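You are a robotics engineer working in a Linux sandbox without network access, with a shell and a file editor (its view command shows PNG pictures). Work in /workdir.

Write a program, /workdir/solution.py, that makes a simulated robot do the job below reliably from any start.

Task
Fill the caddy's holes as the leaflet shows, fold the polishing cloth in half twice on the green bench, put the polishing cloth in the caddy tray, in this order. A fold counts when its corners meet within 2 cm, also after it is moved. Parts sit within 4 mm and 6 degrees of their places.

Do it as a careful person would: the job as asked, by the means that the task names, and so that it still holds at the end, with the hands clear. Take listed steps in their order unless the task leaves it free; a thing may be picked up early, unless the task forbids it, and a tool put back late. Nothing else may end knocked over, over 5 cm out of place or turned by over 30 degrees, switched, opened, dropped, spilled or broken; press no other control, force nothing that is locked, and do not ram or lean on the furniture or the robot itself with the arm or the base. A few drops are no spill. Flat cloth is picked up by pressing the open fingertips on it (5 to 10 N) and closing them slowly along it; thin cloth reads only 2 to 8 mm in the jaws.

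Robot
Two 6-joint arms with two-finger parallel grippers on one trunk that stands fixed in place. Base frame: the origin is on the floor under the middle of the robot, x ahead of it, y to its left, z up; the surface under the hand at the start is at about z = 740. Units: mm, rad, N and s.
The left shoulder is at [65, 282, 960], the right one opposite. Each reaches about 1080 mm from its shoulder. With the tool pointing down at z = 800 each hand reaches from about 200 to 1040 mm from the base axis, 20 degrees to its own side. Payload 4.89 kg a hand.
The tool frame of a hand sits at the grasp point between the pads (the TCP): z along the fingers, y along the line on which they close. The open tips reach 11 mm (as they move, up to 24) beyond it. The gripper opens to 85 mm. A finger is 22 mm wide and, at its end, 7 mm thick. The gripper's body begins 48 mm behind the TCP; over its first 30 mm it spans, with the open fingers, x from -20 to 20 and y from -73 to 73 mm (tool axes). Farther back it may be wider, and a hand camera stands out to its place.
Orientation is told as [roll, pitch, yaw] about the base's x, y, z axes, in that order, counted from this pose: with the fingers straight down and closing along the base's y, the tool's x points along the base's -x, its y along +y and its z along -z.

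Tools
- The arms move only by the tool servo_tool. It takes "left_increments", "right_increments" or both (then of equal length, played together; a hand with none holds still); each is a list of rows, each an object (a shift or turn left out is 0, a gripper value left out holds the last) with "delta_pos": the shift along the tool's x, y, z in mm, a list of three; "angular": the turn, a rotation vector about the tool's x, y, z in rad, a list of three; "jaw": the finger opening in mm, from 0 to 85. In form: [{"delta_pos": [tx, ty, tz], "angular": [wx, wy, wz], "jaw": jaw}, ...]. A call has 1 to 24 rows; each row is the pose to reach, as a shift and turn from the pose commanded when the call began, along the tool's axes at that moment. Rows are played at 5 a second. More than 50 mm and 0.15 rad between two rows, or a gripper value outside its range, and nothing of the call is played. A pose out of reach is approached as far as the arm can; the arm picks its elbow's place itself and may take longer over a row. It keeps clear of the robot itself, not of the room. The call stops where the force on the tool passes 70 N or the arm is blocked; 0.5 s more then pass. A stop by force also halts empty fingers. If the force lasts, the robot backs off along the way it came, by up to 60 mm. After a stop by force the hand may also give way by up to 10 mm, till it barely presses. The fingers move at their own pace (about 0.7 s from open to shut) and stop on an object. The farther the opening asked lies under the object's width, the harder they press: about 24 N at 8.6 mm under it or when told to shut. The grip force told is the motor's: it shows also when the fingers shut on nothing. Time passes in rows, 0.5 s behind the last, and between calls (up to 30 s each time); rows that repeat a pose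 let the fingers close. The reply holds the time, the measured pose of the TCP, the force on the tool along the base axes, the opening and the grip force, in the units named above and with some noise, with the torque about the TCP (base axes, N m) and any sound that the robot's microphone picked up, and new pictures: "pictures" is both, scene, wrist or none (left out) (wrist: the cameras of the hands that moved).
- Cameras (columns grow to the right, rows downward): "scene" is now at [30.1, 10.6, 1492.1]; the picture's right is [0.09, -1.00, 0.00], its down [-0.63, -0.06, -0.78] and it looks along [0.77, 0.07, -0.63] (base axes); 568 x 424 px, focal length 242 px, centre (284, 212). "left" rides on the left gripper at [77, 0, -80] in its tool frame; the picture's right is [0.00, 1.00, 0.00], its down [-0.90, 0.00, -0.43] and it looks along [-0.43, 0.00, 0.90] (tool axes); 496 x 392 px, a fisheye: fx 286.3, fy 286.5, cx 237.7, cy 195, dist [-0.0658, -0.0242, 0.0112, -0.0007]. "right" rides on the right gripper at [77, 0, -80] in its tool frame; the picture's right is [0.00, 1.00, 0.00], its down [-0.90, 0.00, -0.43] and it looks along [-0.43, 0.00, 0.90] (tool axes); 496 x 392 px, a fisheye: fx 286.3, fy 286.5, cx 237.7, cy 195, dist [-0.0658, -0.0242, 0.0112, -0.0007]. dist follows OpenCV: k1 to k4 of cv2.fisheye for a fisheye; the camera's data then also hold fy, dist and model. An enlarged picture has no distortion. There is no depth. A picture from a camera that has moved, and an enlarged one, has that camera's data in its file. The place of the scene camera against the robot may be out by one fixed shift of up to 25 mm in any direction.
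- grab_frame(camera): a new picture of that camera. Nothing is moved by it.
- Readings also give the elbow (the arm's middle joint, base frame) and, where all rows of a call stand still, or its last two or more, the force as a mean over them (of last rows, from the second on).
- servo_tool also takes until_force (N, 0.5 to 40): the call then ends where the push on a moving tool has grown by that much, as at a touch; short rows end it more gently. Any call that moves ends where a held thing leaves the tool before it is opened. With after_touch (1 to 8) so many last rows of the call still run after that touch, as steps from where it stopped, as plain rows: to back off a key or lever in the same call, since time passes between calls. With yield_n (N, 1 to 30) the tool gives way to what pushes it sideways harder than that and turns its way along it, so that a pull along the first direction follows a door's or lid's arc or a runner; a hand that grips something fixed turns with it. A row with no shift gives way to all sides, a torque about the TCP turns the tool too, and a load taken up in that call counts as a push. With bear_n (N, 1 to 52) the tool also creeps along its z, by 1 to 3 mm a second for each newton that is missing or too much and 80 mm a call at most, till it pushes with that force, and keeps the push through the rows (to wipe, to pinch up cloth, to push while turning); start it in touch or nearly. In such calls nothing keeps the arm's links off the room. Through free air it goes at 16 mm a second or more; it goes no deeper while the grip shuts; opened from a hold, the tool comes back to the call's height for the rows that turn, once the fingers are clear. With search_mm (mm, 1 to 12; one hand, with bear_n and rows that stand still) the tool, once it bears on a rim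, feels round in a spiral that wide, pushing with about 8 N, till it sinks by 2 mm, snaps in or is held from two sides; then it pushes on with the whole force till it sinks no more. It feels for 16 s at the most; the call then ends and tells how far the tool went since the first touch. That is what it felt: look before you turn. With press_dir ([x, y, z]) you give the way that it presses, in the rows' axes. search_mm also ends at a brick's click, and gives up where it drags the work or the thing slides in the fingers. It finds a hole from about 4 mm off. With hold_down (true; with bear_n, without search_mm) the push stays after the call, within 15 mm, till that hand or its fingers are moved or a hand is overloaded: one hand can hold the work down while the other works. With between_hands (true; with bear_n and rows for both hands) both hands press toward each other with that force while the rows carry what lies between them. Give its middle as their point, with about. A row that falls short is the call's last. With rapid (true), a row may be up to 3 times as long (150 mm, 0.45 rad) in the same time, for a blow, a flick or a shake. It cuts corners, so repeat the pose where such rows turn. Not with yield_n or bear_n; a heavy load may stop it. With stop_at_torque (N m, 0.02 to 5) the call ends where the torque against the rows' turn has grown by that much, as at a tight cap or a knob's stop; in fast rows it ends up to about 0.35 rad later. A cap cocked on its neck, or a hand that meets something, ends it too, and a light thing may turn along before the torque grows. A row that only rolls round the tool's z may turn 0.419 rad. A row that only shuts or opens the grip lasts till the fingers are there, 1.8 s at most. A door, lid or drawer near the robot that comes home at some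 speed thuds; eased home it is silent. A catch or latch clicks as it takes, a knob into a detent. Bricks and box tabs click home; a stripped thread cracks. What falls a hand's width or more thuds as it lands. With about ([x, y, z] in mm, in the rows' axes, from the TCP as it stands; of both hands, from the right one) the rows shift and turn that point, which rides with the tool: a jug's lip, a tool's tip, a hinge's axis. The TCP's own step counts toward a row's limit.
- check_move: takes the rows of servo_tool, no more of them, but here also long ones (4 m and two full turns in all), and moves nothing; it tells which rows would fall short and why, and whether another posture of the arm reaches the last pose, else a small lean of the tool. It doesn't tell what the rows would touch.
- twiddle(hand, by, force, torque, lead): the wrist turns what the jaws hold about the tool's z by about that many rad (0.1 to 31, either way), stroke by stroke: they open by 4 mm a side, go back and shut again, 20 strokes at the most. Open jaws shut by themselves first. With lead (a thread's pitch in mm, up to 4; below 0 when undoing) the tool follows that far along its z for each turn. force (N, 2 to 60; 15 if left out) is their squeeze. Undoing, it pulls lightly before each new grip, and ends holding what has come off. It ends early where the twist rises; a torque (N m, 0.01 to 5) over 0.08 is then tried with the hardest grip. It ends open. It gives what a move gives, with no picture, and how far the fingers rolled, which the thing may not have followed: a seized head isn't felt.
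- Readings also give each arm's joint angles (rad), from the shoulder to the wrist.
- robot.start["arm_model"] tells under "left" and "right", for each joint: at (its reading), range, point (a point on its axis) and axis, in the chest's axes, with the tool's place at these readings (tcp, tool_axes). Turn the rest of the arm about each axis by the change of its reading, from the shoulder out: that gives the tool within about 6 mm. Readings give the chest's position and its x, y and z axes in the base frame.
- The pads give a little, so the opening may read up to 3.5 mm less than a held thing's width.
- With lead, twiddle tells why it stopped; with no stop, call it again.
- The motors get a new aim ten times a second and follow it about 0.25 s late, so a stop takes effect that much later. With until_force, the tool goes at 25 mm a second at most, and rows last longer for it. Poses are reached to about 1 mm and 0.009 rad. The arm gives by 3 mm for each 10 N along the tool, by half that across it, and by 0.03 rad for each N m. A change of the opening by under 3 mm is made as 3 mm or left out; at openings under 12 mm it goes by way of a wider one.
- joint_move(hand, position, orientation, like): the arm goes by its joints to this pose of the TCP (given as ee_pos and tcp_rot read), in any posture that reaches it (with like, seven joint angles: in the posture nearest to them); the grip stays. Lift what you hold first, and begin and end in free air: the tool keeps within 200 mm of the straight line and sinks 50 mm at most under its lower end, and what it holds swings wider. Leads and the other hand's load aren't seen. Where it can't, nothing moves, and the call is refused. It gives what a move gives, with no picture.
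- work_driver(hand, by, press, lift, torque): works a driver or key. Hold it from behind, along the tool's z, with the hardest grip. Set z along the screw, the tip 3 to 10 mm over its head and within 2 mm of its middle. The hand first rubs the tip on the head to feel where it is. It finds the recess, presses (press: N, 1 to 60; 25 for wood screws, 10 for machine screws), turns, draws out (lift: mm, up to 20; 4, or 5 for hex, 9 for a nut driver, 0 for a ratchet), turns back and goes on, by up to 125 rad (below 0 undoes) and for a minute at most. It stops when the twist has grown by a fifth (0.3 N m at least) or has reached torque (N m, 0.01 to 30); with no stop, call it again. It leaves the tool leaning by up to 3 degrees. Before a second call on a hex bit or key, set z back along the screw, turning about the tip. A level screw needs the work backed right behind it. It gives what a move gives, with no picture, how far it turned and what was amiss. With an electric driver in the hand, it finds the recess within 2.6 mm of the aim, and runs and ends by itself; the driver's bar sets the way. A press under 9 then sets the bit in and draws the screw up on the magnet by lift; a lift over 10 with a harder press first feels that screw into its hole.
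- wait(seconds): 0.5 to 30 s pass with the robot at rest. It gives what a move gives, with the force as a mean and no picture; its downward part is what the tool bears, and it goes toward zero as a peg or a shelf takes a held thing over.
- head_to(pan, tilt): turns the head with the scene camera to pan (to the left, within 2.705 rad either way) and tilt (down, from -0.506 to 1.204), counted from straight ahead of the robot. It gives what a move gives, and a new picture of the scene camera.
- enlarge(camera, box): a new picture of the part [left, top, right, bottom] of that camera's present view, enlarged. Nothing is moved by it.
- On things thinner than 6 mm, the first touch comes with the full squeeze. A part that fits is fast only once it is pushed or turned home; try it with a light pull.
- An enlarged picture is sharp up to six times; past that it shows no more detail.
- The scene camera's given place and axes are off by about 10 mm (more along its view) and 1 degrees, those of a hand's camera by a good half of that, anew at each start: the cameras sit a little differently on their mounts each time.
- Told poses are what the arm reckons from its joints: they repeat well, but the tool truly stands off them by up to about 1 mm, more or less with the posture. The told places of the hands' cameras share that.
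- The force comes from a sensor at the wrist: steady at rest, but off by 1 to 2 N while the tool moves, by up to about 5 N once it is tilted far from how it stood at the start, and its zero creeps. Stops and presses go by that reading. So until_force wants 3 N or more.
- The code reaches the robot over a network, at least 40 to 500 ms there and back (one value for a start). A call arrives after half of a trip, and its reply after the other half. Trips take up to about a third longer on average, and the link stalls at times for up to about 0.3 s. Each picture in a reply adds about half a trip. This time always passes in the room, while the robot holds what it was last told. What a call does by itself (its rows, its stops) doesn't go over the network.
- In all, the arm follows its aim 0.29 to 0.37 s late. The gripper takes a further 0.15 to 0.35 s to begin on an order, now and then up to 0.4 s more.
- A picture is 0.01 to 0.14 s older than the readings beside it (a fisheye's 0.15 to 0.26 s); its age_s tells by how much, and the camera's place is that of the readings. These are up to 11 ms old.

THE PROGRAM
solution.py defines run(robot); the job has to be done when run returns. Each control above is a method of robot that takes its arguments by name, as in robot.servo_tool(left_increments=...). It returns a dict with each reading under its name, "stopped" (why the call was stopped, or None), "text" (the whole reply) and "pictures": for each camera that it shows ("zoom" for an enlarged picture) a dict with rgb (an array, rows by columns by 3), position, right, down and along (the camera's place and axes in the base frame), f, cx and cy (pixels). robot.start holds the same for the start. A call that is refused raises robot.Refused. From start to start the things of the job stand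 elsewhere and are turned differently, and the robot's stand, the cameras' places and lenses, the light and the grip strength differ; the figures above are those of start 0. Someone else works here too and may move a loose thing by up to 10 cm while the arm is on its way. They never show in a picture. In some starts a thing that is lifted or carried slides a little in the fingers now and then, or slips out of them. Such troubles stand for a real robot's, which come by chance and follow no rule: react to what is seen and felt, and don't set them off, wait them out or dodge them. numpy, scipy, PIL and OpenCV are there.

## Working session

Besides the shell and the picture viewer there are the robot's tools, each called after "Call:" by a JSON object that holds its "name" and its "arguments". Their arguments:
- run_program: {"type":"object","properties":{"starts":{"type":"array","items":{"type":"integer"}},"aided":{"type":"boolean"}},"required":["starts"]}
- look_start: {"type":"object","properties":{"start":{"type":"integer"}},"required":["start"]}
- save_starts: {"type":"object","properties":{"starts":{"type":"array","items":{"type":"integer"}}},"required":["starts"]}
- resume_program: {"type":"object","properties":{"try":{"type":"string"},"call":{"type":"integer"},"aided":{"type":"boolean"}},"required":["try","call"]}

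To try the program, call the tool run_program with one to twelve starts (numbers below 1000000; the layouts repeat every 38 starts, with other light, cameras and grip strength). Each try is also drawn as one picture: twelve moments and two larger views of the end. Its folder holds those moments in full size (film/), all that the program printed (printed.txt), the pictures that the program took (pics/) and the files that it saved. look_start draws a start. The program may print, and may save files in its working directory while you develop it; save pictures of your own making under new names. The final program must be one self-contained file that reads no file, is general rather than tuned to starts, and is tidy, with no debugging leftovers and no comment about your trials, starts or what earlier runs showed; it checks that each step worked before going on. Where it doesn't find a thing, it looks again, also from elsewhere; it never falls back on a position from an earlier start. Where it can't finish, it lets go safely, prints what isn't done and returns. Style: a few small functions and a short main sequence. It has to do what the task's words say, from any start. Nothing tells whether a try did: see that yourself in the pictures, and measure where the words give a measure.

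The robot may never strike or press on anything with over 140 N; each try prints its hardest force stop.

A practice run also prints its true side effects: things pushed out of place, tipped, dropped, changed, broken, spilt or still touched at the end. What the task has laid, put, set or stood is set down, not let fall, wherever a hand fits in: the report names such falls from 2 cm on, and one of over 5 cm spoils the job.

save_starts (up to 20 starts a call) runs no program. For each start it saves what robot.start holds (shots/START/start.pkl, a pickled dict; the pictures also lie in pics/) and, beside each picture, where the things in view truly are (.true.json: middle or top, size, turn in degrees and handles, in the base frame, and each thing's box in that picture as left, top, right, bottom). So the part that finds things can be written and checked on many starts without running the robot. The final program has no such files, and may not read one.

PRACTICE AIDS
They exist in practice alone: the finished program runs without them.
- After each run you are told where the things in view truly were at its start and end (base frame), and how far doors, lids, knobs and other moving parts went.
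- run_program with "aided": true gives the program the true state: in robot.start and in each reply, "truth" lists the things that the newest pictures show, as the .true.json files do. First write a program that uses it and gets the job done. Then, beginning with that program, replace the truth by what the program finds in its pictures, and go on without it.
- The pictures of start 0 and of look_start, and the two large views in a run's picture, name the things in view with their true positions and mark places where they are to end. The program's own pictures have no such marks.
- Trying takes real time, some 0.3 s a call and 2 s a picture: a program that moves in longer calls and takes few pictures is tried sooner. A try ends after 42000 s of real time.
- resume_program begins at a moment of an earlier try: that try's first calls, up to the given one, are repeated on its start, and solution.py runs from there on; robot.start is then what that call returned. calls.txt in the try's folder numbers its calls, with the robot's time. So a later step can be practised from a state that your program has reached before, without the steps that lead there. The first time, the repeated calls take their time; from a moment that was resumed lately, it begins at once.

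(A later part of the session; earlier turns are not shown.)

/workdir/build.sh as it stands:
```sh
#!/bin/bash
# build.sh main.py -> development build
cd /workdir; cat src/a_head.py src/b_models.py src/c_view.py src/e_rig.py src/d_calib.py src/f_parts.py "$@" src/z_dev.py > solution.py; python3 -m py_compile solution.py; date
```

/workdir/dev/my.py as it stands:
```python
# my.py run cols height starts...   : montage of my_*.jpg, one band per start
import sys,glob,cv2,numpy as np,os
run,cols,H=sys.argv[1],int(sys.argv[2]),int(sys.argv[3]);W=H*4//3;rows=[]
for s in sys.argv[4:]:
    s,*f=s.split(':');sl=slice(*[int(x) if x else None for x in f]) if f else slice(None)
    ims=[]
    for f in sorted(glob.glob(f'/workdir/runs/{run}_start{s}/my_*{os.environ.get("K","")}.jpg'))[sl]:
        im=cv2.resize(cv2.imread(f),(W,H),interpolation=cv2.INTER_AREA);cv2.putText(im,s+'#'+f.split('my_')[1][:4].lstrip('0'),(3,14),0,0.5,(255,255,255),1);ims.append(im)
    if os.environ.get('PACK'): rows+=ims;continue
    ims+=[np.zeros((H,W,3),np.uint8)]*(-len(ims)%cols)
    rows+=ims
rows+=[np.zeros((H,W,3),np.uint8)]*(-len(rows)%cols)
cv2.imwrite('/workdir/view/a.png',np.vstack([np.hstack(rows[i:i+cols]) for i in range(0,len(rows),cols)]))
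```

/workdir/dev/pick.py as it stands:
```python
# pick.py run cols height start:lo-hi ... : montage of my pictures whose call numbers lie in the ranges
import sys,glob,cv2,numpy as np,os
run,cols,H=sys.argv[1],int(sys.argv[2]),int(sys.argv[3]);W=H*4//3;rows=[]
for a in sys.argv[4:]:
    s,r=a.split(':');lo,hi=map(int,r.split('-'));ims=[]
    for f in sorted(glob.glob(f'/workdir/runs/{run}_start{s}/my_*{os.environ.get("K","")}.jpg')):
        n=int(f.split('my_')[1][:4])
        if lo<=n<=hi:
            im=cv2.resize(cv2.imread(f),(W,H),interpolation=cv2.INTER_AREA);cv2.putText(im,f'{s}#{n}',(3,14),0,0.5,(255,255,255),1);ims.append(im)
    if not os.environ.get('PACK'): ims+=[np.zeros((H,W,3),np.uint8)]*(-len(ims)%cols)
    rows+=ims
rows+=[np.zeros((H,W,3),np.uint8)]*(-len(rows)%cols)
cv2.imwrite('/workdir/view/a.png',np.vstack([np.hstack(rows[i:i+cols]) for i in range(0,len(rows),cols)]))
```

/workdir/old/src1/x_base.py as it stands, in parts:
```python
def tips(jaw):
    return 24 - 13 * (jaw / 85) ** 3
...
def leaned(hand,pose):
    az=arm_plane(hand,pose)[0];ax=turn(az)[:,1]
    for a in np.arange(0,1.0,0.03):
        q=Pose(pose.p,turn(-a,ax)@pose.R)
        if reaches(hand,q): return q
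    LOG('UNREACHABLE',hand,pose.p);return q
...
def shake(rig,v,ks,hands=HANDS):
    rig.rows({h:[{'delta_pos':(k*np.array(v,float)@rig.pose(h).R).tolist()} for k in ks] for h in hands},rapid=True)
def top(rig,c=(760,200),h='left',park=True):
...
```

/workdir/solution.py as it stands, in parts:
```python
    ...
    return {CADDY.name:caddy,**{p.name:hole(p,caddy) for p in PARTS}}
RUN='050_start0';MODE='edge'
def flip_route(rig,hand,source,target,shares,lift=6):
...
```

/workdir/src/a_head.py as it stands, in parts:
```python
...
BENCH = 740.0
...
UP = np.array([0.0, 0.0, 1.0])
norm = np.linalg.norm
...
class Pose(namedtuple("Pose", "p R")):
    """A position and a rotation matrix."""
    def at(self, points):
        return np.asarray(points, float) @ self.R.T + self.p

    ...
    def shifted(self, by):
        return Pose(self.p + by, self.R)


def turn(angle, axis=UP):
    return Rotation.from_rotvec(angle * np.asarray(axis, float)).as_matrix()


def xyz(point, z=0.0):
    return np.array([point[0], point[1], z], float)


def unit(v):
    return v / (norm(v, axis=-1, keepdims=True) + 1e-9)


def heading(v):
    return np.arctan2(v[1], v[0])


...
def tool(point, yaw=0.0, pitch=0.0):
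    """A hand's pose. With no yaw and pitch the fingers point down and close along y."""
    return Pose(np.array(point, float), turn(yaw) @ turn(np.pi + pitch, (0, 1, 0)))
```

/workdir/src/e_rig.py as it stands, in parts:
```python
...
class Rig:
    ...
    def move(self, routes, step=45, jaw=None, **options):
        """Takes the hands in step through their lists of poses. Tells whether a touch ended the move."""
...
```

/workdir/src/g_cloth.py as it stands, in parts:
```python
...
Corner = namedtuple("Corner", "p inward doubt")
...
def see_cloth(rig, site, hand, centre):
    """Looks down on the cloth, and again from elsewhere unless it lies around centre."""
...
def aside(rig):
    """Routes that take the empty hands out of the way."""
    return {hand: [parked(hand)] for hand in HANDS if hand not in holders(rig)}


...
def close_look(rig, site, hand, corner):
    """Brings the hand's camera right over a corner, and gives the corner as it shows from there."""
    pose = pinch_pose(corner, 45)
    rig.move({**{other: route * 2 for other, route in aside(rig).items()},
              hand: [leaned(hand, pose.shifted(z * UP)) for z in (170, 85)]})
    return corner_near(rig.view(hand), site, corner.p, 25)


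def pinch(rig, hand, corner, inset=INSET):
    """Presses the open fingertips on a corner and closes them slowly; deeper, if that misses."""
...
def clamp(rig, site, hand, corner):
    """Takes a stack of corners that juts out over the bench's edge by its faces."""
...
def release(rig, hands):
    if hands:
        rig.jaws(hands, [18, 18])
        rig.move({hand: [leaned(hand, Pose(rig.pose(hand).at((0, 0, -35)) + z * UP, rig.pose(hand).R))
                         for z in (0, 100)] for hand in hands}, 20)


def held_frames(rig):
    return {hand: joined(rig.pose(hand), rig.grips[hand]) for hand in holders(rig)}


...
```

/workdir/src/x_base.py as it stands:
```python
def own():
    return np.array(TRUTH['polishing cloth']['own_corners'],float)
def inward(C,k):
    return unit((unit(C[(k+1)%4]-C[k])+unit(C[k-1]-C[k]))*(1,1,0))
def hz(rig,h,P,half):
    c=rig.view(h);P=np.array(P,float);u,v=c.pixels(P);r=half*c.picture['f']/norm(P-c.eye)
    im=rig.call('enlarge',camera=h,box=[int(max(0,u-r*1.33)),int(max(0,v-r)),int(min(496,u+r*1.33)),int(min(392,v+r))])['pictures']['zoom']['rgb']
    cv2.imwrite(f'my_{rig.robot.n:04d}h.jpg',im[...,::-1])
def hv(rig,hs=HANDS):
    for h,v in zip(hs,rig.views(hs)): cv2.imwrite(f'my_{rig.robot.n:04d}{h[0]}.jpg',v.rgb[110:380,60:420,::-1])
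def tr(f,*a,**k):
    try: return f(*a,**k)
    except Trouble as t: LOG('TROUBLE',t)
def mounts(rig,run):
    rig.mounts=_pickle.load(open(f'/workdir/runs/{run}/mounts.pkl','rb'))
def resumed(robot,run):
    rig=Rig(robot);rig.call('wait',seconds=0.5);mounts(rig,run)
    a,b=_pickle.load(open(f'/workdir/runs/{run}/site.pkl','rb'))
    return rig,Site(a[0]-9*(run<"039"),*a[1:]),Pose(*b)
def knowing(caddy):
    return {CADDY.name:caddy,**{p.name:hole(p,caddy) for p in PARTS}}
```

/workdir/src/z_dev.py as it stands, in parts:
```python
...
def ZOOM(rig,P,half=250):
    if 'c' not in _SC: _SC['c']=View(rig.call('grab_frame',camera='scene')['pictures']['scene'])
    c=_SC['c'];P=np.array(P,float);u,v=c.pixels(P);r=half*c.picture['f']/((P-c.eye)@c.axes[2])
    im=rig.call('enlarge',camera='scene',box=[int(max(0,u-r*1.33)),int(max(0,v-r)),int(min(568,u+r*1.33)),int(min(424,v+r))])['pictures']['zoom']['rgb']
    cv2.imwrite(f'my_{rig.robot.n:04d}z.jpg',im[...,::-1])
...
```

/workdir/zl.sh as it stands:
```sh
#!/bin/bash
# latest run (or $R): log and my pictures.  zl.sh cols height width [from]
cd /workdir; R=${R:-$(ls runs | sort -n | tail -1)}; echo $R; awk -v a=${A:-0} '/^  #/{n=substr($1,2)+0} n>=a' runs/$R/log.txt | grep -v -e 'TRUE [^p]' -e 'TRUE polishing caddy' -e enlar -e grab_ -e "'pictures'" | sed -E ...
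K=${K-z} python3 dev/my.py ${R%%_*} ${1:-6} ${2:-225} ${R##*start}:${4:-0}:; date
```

View /workdir/view/a.png

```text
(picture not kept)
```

```bash
cd /workdir && cp src/g_cloth.py old/g_cloth_v8.py && cat > src/x1.py <<'E'
RUN='050_start0';MODE='edge'
def flip_route(rig,hand,source,target,shares,lift=6):
    start=rig.pose(hand);along=unit(xyz(target-source));M=np.eye(3)-2*np.outer(along,along)
    middle=(source+target)/2;tip=np.array([0,0,tips(0)])
    a=start.at(tip);b=middle+M@(a-middle)+lift*UP
    rot=Rotation.from_matrix((M@start.R*(1,-1,1))@start.R.T).as_rotvec()
    out=[]
    for f in shares:
        R=turn(f,rot)@start.R
        p=a+(b-a)*(0.5*f+0.25*(1-np.cos(np.pi*f)))+0.40*norm(b-a)*np.sin(np.pi*f)*UP
        out.append(leaned(hand,Pose(p-R@tip,R)))
    return out
def edge_pinch(rig,hand,point,inward,depth=20,opening=36):
    yaw=heading(inward)
    pose=tool(xyz(point+(depth-opening/2)*inward,BENCH+3+tips(opening)),yaw)
    rig.move({hand:[pose.shifted(30*UP)]},20,jaw=opening)
    rig.move({hand:[pose]},5,until_force=6)
    rig.rows({hand:[{}]*4},bear_n=7)
    rows=[{'jaw':float(w),'delta_pos':[-(opening-w)/2,0,0]} for w in list(np.arange(opening-4,3,-4.))+[0]*4]
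    rig.rows({hand:rows},bear_n=7)
def run(robot):
    rig,site,caddy=resumed(robot,RUN)
    C=own();sheet=see_cloth(rig,site,'left',C.mean(0)+(60,-30,0))
    C=own();i=C[:,0].argmin();A=min(sheet.corners,key=lambda k:norm(k.p-C[i]))
    D=min(sheet.corners,key=lambda k:norm(k.p-C[C[:,1].argmax()]))
    u=unit(D.p-A.p);a=np.cross(u,UP)
    clamp(rig,site,'left',A);A=held_frames(rig)['left']
    src={'left':A.p}
    if MODE!='one':
        B=close_look(rig,site,'right',Corner(A.p+a*143,unit(u-a),0));src['right']=B.p
        if MODE=='edge': edge_pinch(rig,'right',B.p-16*a,u)
        else: pinch(rig,'right',B,10)
        hz(rig,'right',B.p,60)
    C=own();d=xyz(C[np.argsort(C[:,1])[2:]].mean(0)-A.p)
    R={h:flip_route(rig,h,p,p+d,np.linspace(0,1,13)[1:]) for h,p in src.items()}
    mid=A.p+d/2+a*70
    for k in range(0,12,3):
        rig.move({h:r[k:k+3] for h,r in R.items()},20)
        ZOOM(rig,mid+d*(k-3)/24+40*UP,150)
        if k in(3,6): hv(rig)
    release(rig,list(src))
    rig.move(aside(rig));ZOOM(rig,mid+d/4,110)
    see_cloth(rig,site,'left',mid+d/4)
E
./build.sh src/g_cloth.py src/x_base.py src/x1.py; grep -n "^  #19[0-2] " runs/050_start0/log.txt | cut -c1-100; for s in 15 21 12 2 19; do grep -B3 -m1 OBLONG runs/050_start$s/log.txt | grep '#' | head -1 | cut -c1-30; done
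```

```text
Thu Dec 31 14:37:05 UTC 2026
316:  #190 servo t=433.2/877 L5 [651.7 206.9 864.0] [  0   0 -79] F[0.4 -0.2 -0.4] w17.5 g0 R5 [557.
318:  #191 servo t=436.8/879 L14 [690.0 86.3 1168.9] [  0  11 -17] F[0.2 -0.5 -0.5] w17.5 g0 R14 [54
319:  #192 servo t=437.8/881 L1 [690.2 86.8 1168.5] [  0  11 -17] F[0.4 -0.2 -0.4] w17.5 g0 {'pictur
  #232 servo t=550.8/1215 L14 
  #221 servo t=545.5/1008 L14 
  #165 servo t=430.2/1023 L18 
  #335 servo t=806.1/2100 L17 
  #392 servo t=945.3/2196 L14 
```

Call:
{"name": "resume_program", "arguments": {"try": "050_start0", "call": 191, "aided": true}}

```text
start 0: the program ran to its end; ended at 510 s after 40 calls; force stops 0; side effects: none; picture: runs/051_start0/film.png
truly, at the start (base frame, mm): polishing caddy middle [767.0, -276.0, 754.0], turned -172.0 degrees; shellac bottle middle [718.0, -39.0, 798.0], turned -84.0 degrees; oil dropper middle [851.0, 420.0, 791.0], turned -8.0 degrees; beeswax jar middle [902.0, 326.0, 767.0], turned -168.0 degrees; cork block middle [847.0, 226.0, 762.0], turned -57.0 degrees; polishing cloth middle [637.0, 325.0, 760.0], its own corners [[568.0, 421.0, 741.0], [669.0, 353.0, 741.0], [614.0, 224.0, 741.0], [697.0, 249.0, 746.0]], 18% lying open; green bench top [878.0, 80.0, 740.0], turned -90.0 degrees; caddy tray top [761.0, -238.0, 746.0], turned -172.0 degrees
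truly, at the end (base frame, mm): polishing caddy middle [767.0, -276.0, 754.0], turned -172.0 degrees; shellac bottle middle [860.0, -374.0, 804.0], turned -106.0 degrees; oil dropper middle [813.0, -380.0, 797.0], turned -79.0 degrees; beeswax jar middle [757.0, -387.0, 773.0], turned 140.0 degrees; cork block middle [699.0, -395.0, 768.0], turned -172.0 degrees; polishing cloth middle [667.0, 178.0, 746.0], its own corners [[636.0, 270.0, 744.0], [637.0, 264.0, 744.0], [641.0, 259.0, 747.0], [645.0, 257.0, 749.0]], 24% lying open; green bench top [878.0, 80.0, 740.0], turned -90.0 degrees; caddy tray top [761.0, -238.0, 746.0], turned -172.0 degrees
real 224
```

```bash
cd /workdir && K='' ./zl.sh 5 240 170 3 | tail -32
```

```text
  #14 R16 [613 -5.7 853] a107 w17 
   T [[638,270,747],[638,263,746],[503,13,763],[506,12,759]]
CLOSE [625 -51] (615,-56) d14 off[128. 131.]
  #16 R6 [601 -47 795] a62 w36 
  #17 R6 [601 -47 765] a63 F[0.3 -0.1 0.4] w36 {'until_force': 6}
   T [[638,270,747],[638,263,746],[503,13,763],[506,12,759]]
  #18 R4 [602 -45 764] a62 F[0.1 -0.6 6.4] w37 {'bear_n': 7}
   T [[638,270,747],[638,263,746],[502,13,763],[506,12,759]]
  #19 R12 [609 -29 766] a62 F[-3.7 -0.7 6.5] w1.7 {'bear_n': 7}
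   T [[638,270,747],[638,263,746],[503,13,763],[507,12,759]]
  #22 L10 [534 66 833] [ 32 -22 -65] w2.0 R10 [634 13 834] a107 w1.7 
   T [[638,270,748],[638,263,746],[535,60,839],[538,58,836]]
   T [[638,270,748],[638,263,746],[535,60,839],[538,57,836]]
  #25 L12 [575 138 868] [  0 -33 -29] w2.0 R12 [668 78 868] a151 w1.7 
   T [[638,270,747],[638,263,746],[579,136,876],[584,133,874]]
  #28 L12 [614 208 839] [-32 -23   7] w2.3 R12 [704 145 840] a-164 w1.7 
   T [[637,269,747],[637,263,746],[620,211,845],[625,210,844]]
  #31 L24 [623 227 818] [-40 -17  17] w2.3 R24 [712 161 824] a-152 w1.7  right hand out of reach,approached as far as the arm can: row 4 (row 4: joint 6 at its end (1 is 
   T [[637,269,747],[637,263,746],[633,231,822],[635,230,822]]
  #32 L24 [629 236 805] [-44 -12  22] w2.0 R24 [704 155 810] a20 w1.7 
   T [[637,269,747],[637,263,746],[638,241,808],[640,241,808]]
  #33 L3 [636 248 779] [-50  -5  29] w2.3 R3 [694 149 785] a34 w1.7 
   T [[637,270,746],[637,263,745],[645,254,781],[647,254,781]]
   T [[637,270,746],[637,263,745],[645,254,780],[647,254,780]]
  #35 L2 [636 247 779] [-50  -5  29] w18 R2 [694 150 785] a34 w18 
   T [[636,270,745],[637,264,745],[644,255,772],[647,254,773]]
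  #36 L8 [621 273 902] [-50  -4  29] w18 R8 [695 147 920] a35 w18 
   T [[636,270,744],[637,264,744],[641,259,747],[645,257,749]]
  #37 L16 [539 519 1120] a0 w18 R16 [537 -518 1120] a0 w18 
  #39 L10 [724 160 1168] [  0  11 -10] w18 R10 [540 -519 1120] a0 w18 
SHEET 0.23 (636,269) d4 (572,140) d8 (763,205) d14 (712,91) d17
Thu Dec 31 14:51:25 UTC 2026
```

View /workdir/view/a.png

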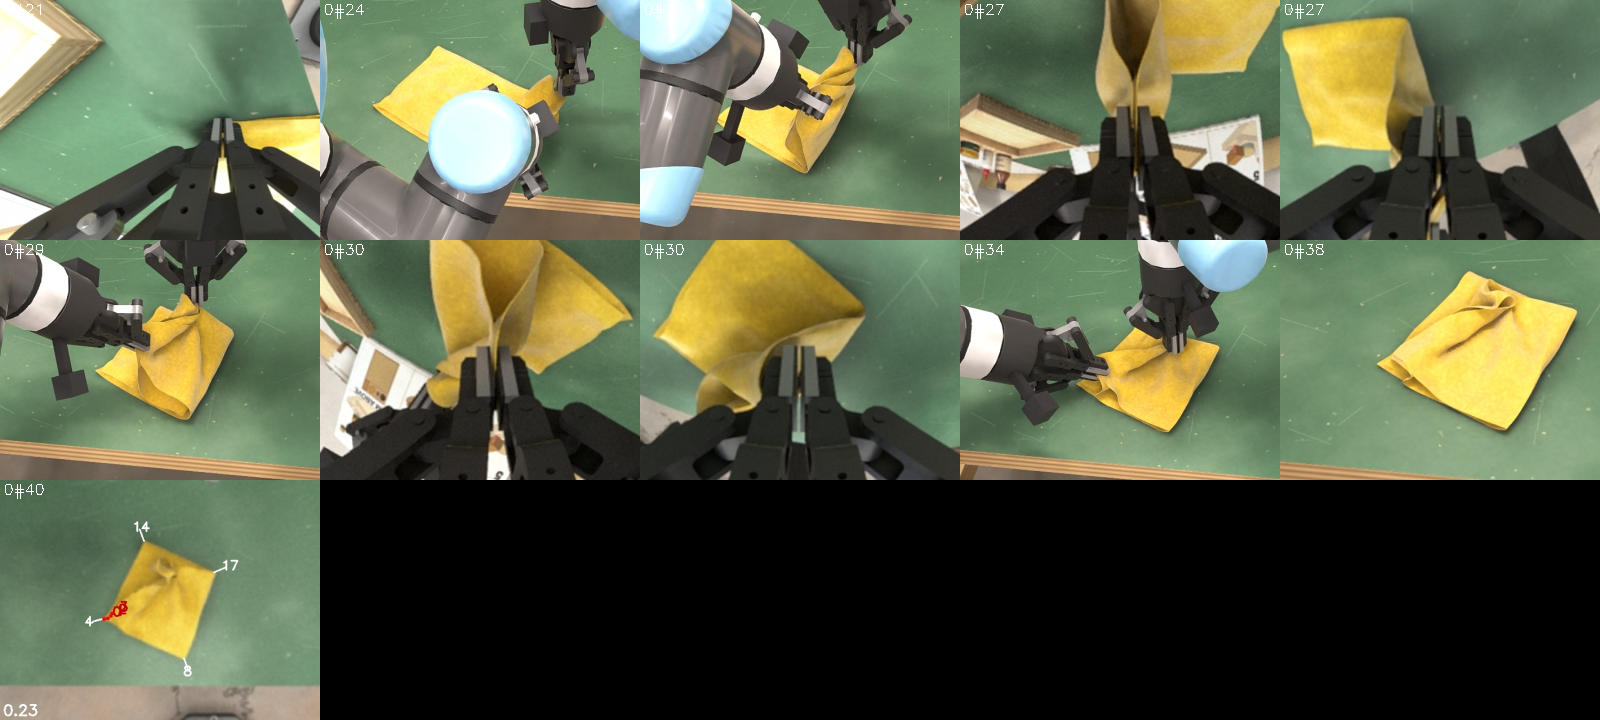

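```bash
cd /workdir && python3 - <<'E'
s=open('src/x1.py').read()
s=s.replace("yaw=heading(inward)\n","yaw=heading(inward)-np.pi/2\n").replace("[-(opening-w)/2,0,0]","[0,(opening-w)/2,0]")
s=s.replace("b=middle+M@(a-middle)+lift*UP","b=xyz(middle+M@(a-middle),BENCH+8+lift)")
open('src/x1.py','w').write(s)
E
./build.sh src/g_cloth.py src/x_base.py src/x1.py
```

```text
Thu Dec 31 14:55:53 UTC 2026
```

Call:
{"name": "resume_program", "arguments": {"try": "050_start0", "call": 191, "aided": true}}

```text
start 0: the program ran to its end; ended at 505 s after 38 calls; force stops 0; side effects: none; picture: runs/052_start0/film.png
truly, at the start (base frame, mm): polishing caddy middle [767.0, -276.0, 754.0], turned -172.0 degrees; shellac bottle middle [718.0, -39.0, 798.0], turned -84.0 degrees; oil dropper middle [851.0, 420.0, 791.0], turned -8.0 degrees; beeswax jar middle [902.0, 326.0, 767.0], turned -168.0 degrees; cork block middle [847.0, 226.0, 762.0], turned -57.0 degrees; polishing cloth middle [637.0, 325.0, 760.0], its own corners [[568.0, 421.0, 741.0], [669.0, 353.0, 741.0], [614.0, 224.0, 741.0], [697.0, 249.0, 746.0]], 18% lying open; green bench top [878.0, 80.0, 740.0], turned -90.0 degrees; caddy tray top [761.0, -238.0, 746.0], turned -172.0 degrees
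truly, at the end (base frame, mm): polishing caddy middle [767.0, -276.0, 754.0], turned -172.0 degrees; shellac bottle middle [860.0, -374.0, 804.0], turned -106.0 degrees; oil dropper middle [813.0, -380.0, 797.0], turned -79.0 degrees; beeswax jar middle [757.0, -387.0, 773.0], turned 140.0 degrees; cork block middle [699.0, -395.0, 768.0], turned -172.0 degrees; polishing cloth middle [672.0, 173.0, 743.0], its own corners [[638.0, 274.0, 745.0], [638.0, 268.0, 744.0], [659.0, 264.0, 743.0], [659.0, 259.0, 750.0]], 28% lying open; green bench top [878.0, 80.0, 740.0], turned -90.0 degrees; caddy tray top [761.0, -238.0, 746.0], turned -172.0 degrees
real 165
```

```bash
cd /workdir && K='' ./zl.sh 5 240 170 3 | tail -22; cp view/a.png view/b.png; sed -i "s/MODE='edge'$/MODE='one'/" src/x1.py; ./build.sh src/g_cloth.py src/x_base.py src/x1.py
```

```text
  #19 R12 [610 -29 766] a-27 F[-1.8 -0.1 6.7] w2.3 {'bear_n': 7}
   T [[639,268,747],[639,261,746],[503,14,763],[507,13,759]]
  #22 L9 [534 66 833] [ 31 -22 -65] w2.0 R9 [634 12 835] a-28 w1.7 
   T [[641,269,748],[641,263,746],[535,60,840],[539,58,836]]
   T [[641,269,748],[641,263,746],[535,60,839],[539,58,836]]
   T [[641,269,748],[641,263,746],[536,60,840],[539,58,836]]
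  #25 L12 [575 137 869] [  0 -32 -29] w2.0 R12 [670 76 869] a-29 w1.7 
   T [[643,270,748],[642,264,746],[579,135,877],[584,132,874]]
   T [[642,270,748],[642,264,746],[579,135,877],[584,132,874]]
  #28 L12 [613 207 840] [-32 -22   6] w2.0 R12 [707 142 845] a-30 w1.7 
   T [[642,270,748],[642,264,746],[619,210,846],[624,208,845]]
  #31 L9 [638 254 769] [-52   0  31] w2.3 R9 [729 184 778] a-31 w1.7 
   T [[640,273,745],[640,267,744],[641,260,771],[648,260,769]]
   T [[639,273,744],[640,267,744],[641,260,771],[648,260,769]]
  #33 L2 [638 253 768] [-52   0  31] w18 R2 [730 185 779] a-31 w17 
   T [[638,274,741],[638,268,742],[639,265,766],[649,261,766]]
  #34 L8 [622 277 890] [-52   0  31] w18 R8 [729 184 913] [  3  -2 -31] w17 
   T [[638,274,745],[638,268,744],[659,264,743],[659,259,750]]
  #35 L17 [540 521 1118] a0 w18 R17 [537 -520 1119] a0 w17 
  #37 L10 [725 158 1167] [  0  12 -11] w18 R10 [540 -519 1120] a0 w17 
SHEET 0.27 (637,274) d1 (575,142) d7 (704,72) d14 (774,183) d55 (763,211) d72
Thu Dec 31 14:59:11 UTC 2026
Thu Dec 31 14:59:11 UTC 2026
```

Call:
{"name": "resume_program", "arguments": {"try": "050_start0", "call": 191, "aided": true}}

```text
start 0: the program ran to its end; ended at 486 s after 30 calls; force stops 0; side effects: none; picture: runs/053_start0/film.png
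truly, at the start (base frame, mm): polishing caddy middle [767.0, -276.0, 754.0], turned -172.0 degrees; shellac bottle middle [718.0, -39.0, 798.0], turned -84.0 degrees; oil dropper middle [851.0, 420.0, 791.0], turned -8.0 degrees; beeswax jar middle [902.0, 326.0, 767.0], turned -168.0 degrees; cork block middle [847.0, 226.0, 762.0], turned -57.0 degrees; polishing cloth middle [637.0, 325.0, 760.0], its own corners [[568.0, 421.0, 741.0], [669.0, 353.0, 741.0], [614.0, 224.0, 741.0], [697.0, 249.0, 746.0]], 18% lying open; green bench top [878.0, 80.0, 740.0], turned -90.0 degrees; caddy tray top [761.0, -238.0, 746.0], turned -172.0 degrees
truly, at the end (base frame, mm): polishing caddy middle [767.0, -276.0, 754.0], turned -172.0 degrees; shellac bottle middle [860.0, -374.0, 804.0], turned -106.0 degrees; oil dropper middle [813.0, -380.0, 797.0], turned -79.0 degrees; beeswax jar middle [757.0, -387.0, 773.0], turned 140.0 degrees; cork block middle [699.0, -395.0, 768.0], turned -172.0 degrees; polishing cloth middle [652.0, 181.0, 746.0], its own corners [[656.0, 287.0, 745.0], [655.0, 282.0, 745.0], [644.0, 275.0, 743.0], [651.0, 269.0, 748.0]], 26% lying open; green bench top [878.0, 80.0, 740.0], turned -90.0 degrees; caddy tray top [761.0, -238.0, 746.0], turned -172.0 degrees
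real 95
```

```bash
cd /workdir && K='' ./zl.sh 5 240 170 2 | tail -8; python3 -c "
import cv2,numpy as np
cv2.imwrite('view/a.png',np.vstack([cv2.imread('view/b.png'),cv2.imread('view/a.png')]))"
```

```text
  #25 L2 [637 255 768] [-52   0  32] w18 
   T [[657,286,745],[656,281,745],[642,268,764],[651,265,763]]
  #26 L8 [621 279 889] [-52   0  32] w18 
   T [[656,287,745],[655,282,745],[644,275,743],[651,269,748]]
  #27 L11 [540 520 1120] a0 w18 R11 [540 -520 1120] a0 w17 
  #29 L10 [723 161 1166] [  0  12 -10] w18 R10 [540 -519 1120] a0 w17 
SHEET 0.25 (656,287) d2 (662,77) d10 (759,187) d15 (556,181) d19
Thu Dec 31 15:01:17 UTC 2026
```

View /workdir/view/a.png

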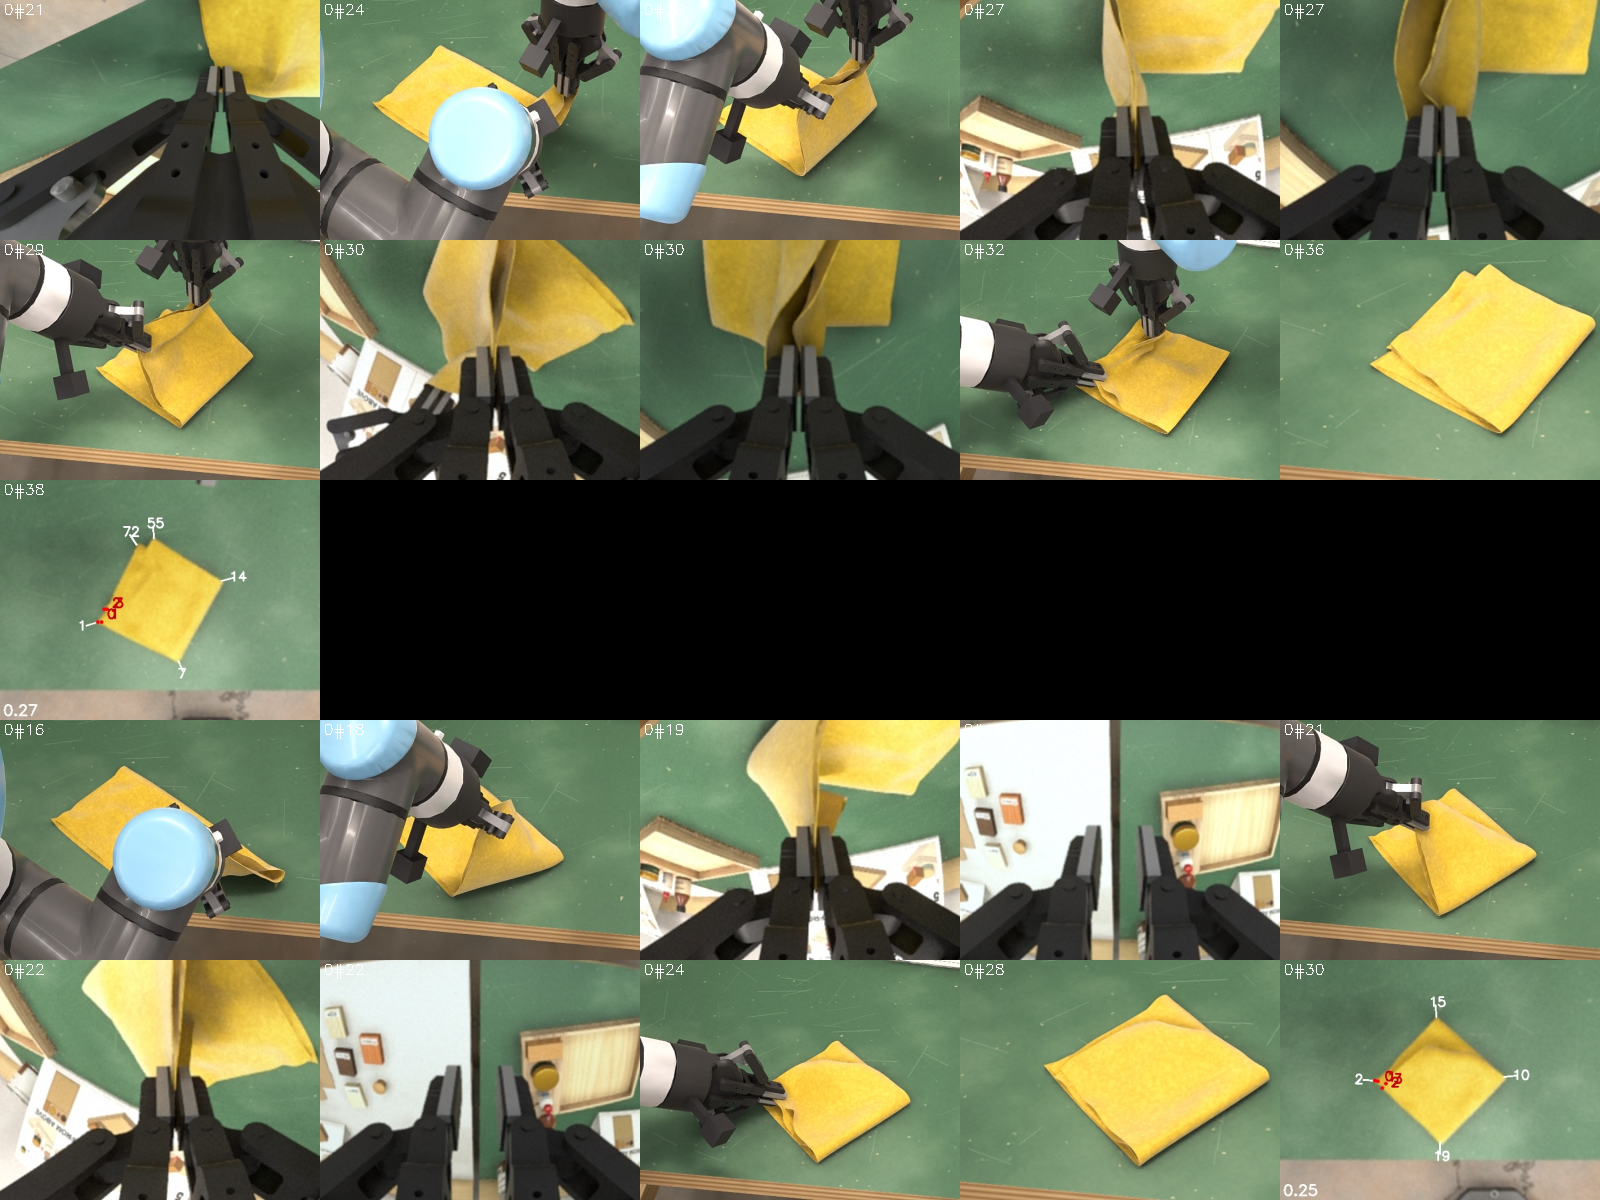

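```bash
cd /workdir && ls old dev; grep -n -A22 "def pinch" src/exp_base.py | head -50; cat src/e2.py; ls runs | tr '\n' ' ' | sed 's/_start/:/g'; ls runs/010_*
```

```text
dev:
cal.py
common.py
corn.py
fix007.pkl
folds.py
layouts.py
meas.py
meas2.py
montage.py
my.py
pick.py
pinches.py
prof.py
seat.py
show.py
story.py
t1.py
t_search.py

old:
f_parts_v1.py
g_cloth_v1.py
g_cloth_v2.py
g_cloth_v3.py
g_cloth_v4.py
g_cloth_v5.py
g_cloth_v6.py
g_cloth_v7.py
g_cloth_v8.py
src1
def run(robot):
    g=Rig(robot)
    W=dict(pictures='wrist')
    rad=np.radians
    for x,y,z,yaw,pitch in [(720,230,1130,0,0),(740,260,960,80,0),(740,200,960,-80,0),(780,230,940,0,20),(620,230,920,0,-20)]:
        g.go(left=([x,y,z],tool(rad(yaw),rad(pitch))),right=([x,-y,z],tool(rad(-yaw),rad(pitch))),opts=W)
    c=g.T['polishing caddy']['centre']
    g.go(left=([600,420,1050],tool()),right=([c[0]+20,c[1],1020],tool()),opts=W)
    g.note(robot.enlarge(camera='right',box=[100,0,380,260]))
    a=rad(g.T['polishing caddy']['yaw']);h=np.array(c)+107*np.array([-np.sin(a),np.cos(a),0])
    g.go(right=([h[0],h[1],920],tool()),opts=W)
    g.note(robot.enlarge(camera='right',box=[100,0,380,270]))
    g.go(right=([600,-420,1050],tool()))
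    for n in ['shellac bottle','oil dropper','beeswax jar','cork block']:
        p=g.T[n]['centre'];h='left' if p[1]>0 else 'right'
        g.go(**{h:[([p[0]-30,p[1],1000],tool()),([p[0]-30,p[1],900],tool())]},opts=W)
        u,v=project(g.cams[h],p)
        g.note(robot.enlarge(camera=h,box=[int(u-90),int(v-90),int(u+90),int(v+90)]))
        g.go(**{h:[([p[0]-30,p[1],1000],tool()),([600,420 if h=='left' else -420,1050],tool())]})
    g.note(robot.grab_frame(camera='scene'))
    g.zoom([1080,g.T['green bench']['top'][1]-100,850] if 'green bench' in g.T else [1080,-200,850],220)
    g.say('end')
002:1 004:0 005:0 006:1 006:15 006:27 006:7 007:1 007:15 007:27 007:31 007:36 007:7 008:0 008:1 008:12 008:23 008:31 008:9 009:1 010:1 011:1 012:1 013:1 014:1 015:1 016:1 017:1 018:1 019:1 020:1 021:1 022:1 023:1 024:1 025:1 026:1 027:1 028:1 029:0 029:10 029:12 029:15 029:2 029:23 029:27 029:3 029:31 029:4 029:5 029:9 030:2 031:2 032:2 033:2 034:2 035:2 036:9 037:9 038:1 038:11 038:13 038:14 038:16 038:17 038:20 038:25 038:31 038:6 038:7 038:8 039:6 040:6 041:6 042:6 043:6 044:6 045:6 046:6 047:6 048:6 049:6 050:0 050:10 050:12 050:15 050:18 050:19 050:2 050:21 050:3 050:4 050:5 050:9 051:0 052:0 053:0 calls.txt
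film
film.png
log.txt
pics
printed.txt
solution.py
```

```bash
cd /workdir && python3 dev/story.py 050 2 4 9 10 19 | cut -c1-520; K=s python3 dev/pick.py 050 11 120 2:100-330 4:100-300 9:100-330 10:100-300 19:100-392
```

```text
2: [#21 stopped in row 5 (left hand): the held thing left the tool; the comman] [#71 stopped in row 6 (left hand): the held thing left the tool; the comman] [#86 stopped in row 6 (left hand): the held thing left the tool; the comman] 
   SITE#131(526,100) s.16 L2 s.33 R? s.43 R3 sp260 s.58 L?w3 s.48 R2 sp261 s.35 s.35 L3 sp260 s.73 s.73 R1 s.47 s.38 R1w41 R1 s.44 L0w2 sp260 [#258 the cloth does not come to lie open] (reach#262) 
   SITE#267(526,100) s.31 L3 s.47 R1w34 R1 s.48 R0 sp260 s.92 L2 R1w3 FOLD#332<23:8/8 01:25/13> s.49 ob(.51,1.04,.49,.93)<23:7/7 01:35/10> clamp R?w9 [#357 a corner of the cloth is not where it should be] (reach#360) (reach#361) (reach#362) (reach#363) [#363 Not done: stopped in row 19 (right hand): the held thing left the tool]
4: 
   SITE#143(526,-90) s.18 L0 s.44 R? sp221 s.74 s.74 L1 R? sp259 s.79 L0 s.44 L3x L3 sp261 s.51 R0 sp260 s.74 L? s.5 R3 sp260 s.74 L0w2 sp248 s.76 L1 R2 [#291 stopped in row 14 (right hand): the held thing left the tool; the comm] 
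   SITE#300(526,-90) s.37 L?w3 s.36 R? sp260 s.54 s.54 L2 sp261 s.27 s.26 R1w34 R1 sp261 [#355 stopped in row 3 (left hand): the held thing left the tool; the comman] [#362 Not done: the cloth does not lie folded in the tray]
9: [#21 stopped in row 6 (right hand): the held thing left the tool; the comma] [#90 the cork block is not in the jaws] 
   SITE#131(581,-90) s.27 L0 s.4 R2 s.47 R1 sp261 s.58 L2 sp260 s.83 R0 s.43 L1 sp260 s.45 L2 s.38 s.38 R1 sp251 s.75 L3 s.48 L0 sp261 [#264 the cloth does not come to lie open] 
   SITE#273(581,-90) s.33 L? s.47 R1 s.43 L0 sp261 s.79 R0 s.39 s.39 L1 sp255 s.63 R?w2 s.41 s.41 L0w33 L0 sp260 s.3 s.3 s.29 R2w3 s.4 R1 sp244 [#401 the cloth does not come to lie open] [#408 Not done: the cloth does not lie folded in the tray]
10: [#74 the cork block is not in the jaws] 
   SITE#100(526,136) s.2 L2 s.35 s.44 R0 s.43 s.42 L1 [#139 stopped in row 3 (left hand): the held thing left the tool; the comman] (reach#143) 
   SITE#148(526,125) s.33 L? s.32 R0 s.57 L3 sp261 s.81 L2 R1w36 R1 [#206 the cloth's free end does not lie flat] [#212 Not done: the cloth does not lie folded in the tray]
19: [#36 stopped in row 4 (right hand): the held thing left the tool; the comma] [#69 stopped in row 8 (right hand): the held thing left the tool; the comma] [#86 stopped in row 10 (left hand): the held thing left the tool; the comma] [#101 stopped in row 4 (right hand): the held thing left the tool; the comma] [#146 the beeswax jar is not where it was] [#161 stopped in row 7 (right hand): the held thing left the tool; the comma] 
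   SITE#242(576,-90) s.17 L0 s.4 R2 s.41 L3x L3 sp257 s.4 s.18 s.19 R?w4 sp200 s.24 s.24 R0 sp255 s.33 s.33 L?x L?w4 sp260 s.25 s.25 L1w44 L1 sp256 s.67 s.67 L2 R3x R3 FOLD#389<12:8/7 03:22/22> s.48 ob(.51,1.02,.48,.93)<12:8/8 03:10/5> clamp R?w2 [#414 a corner of the cloth is not where it should be] (reach#416) (reach#417) (reach#419) (reach#420) (reach#421) (reach#424) 
   SITE#425(576,-90) (reach#426) s.16 (reach#428) (reach#430) (reach#431) (reach#432) (reach#433) L2x (reach#436) (reach#437) (reach#438) L?x L?w3 s.15 s.15 s.16 s.16 s.17 s.17 s.18 s.17 s.18 s.17 s.19 s.18 s.19 s.19 s.19 s.18 s.19 s.18 [#509 the cloth does not come to lie open] [#516 Not done: the cloth does not lie folded in the tray]
```

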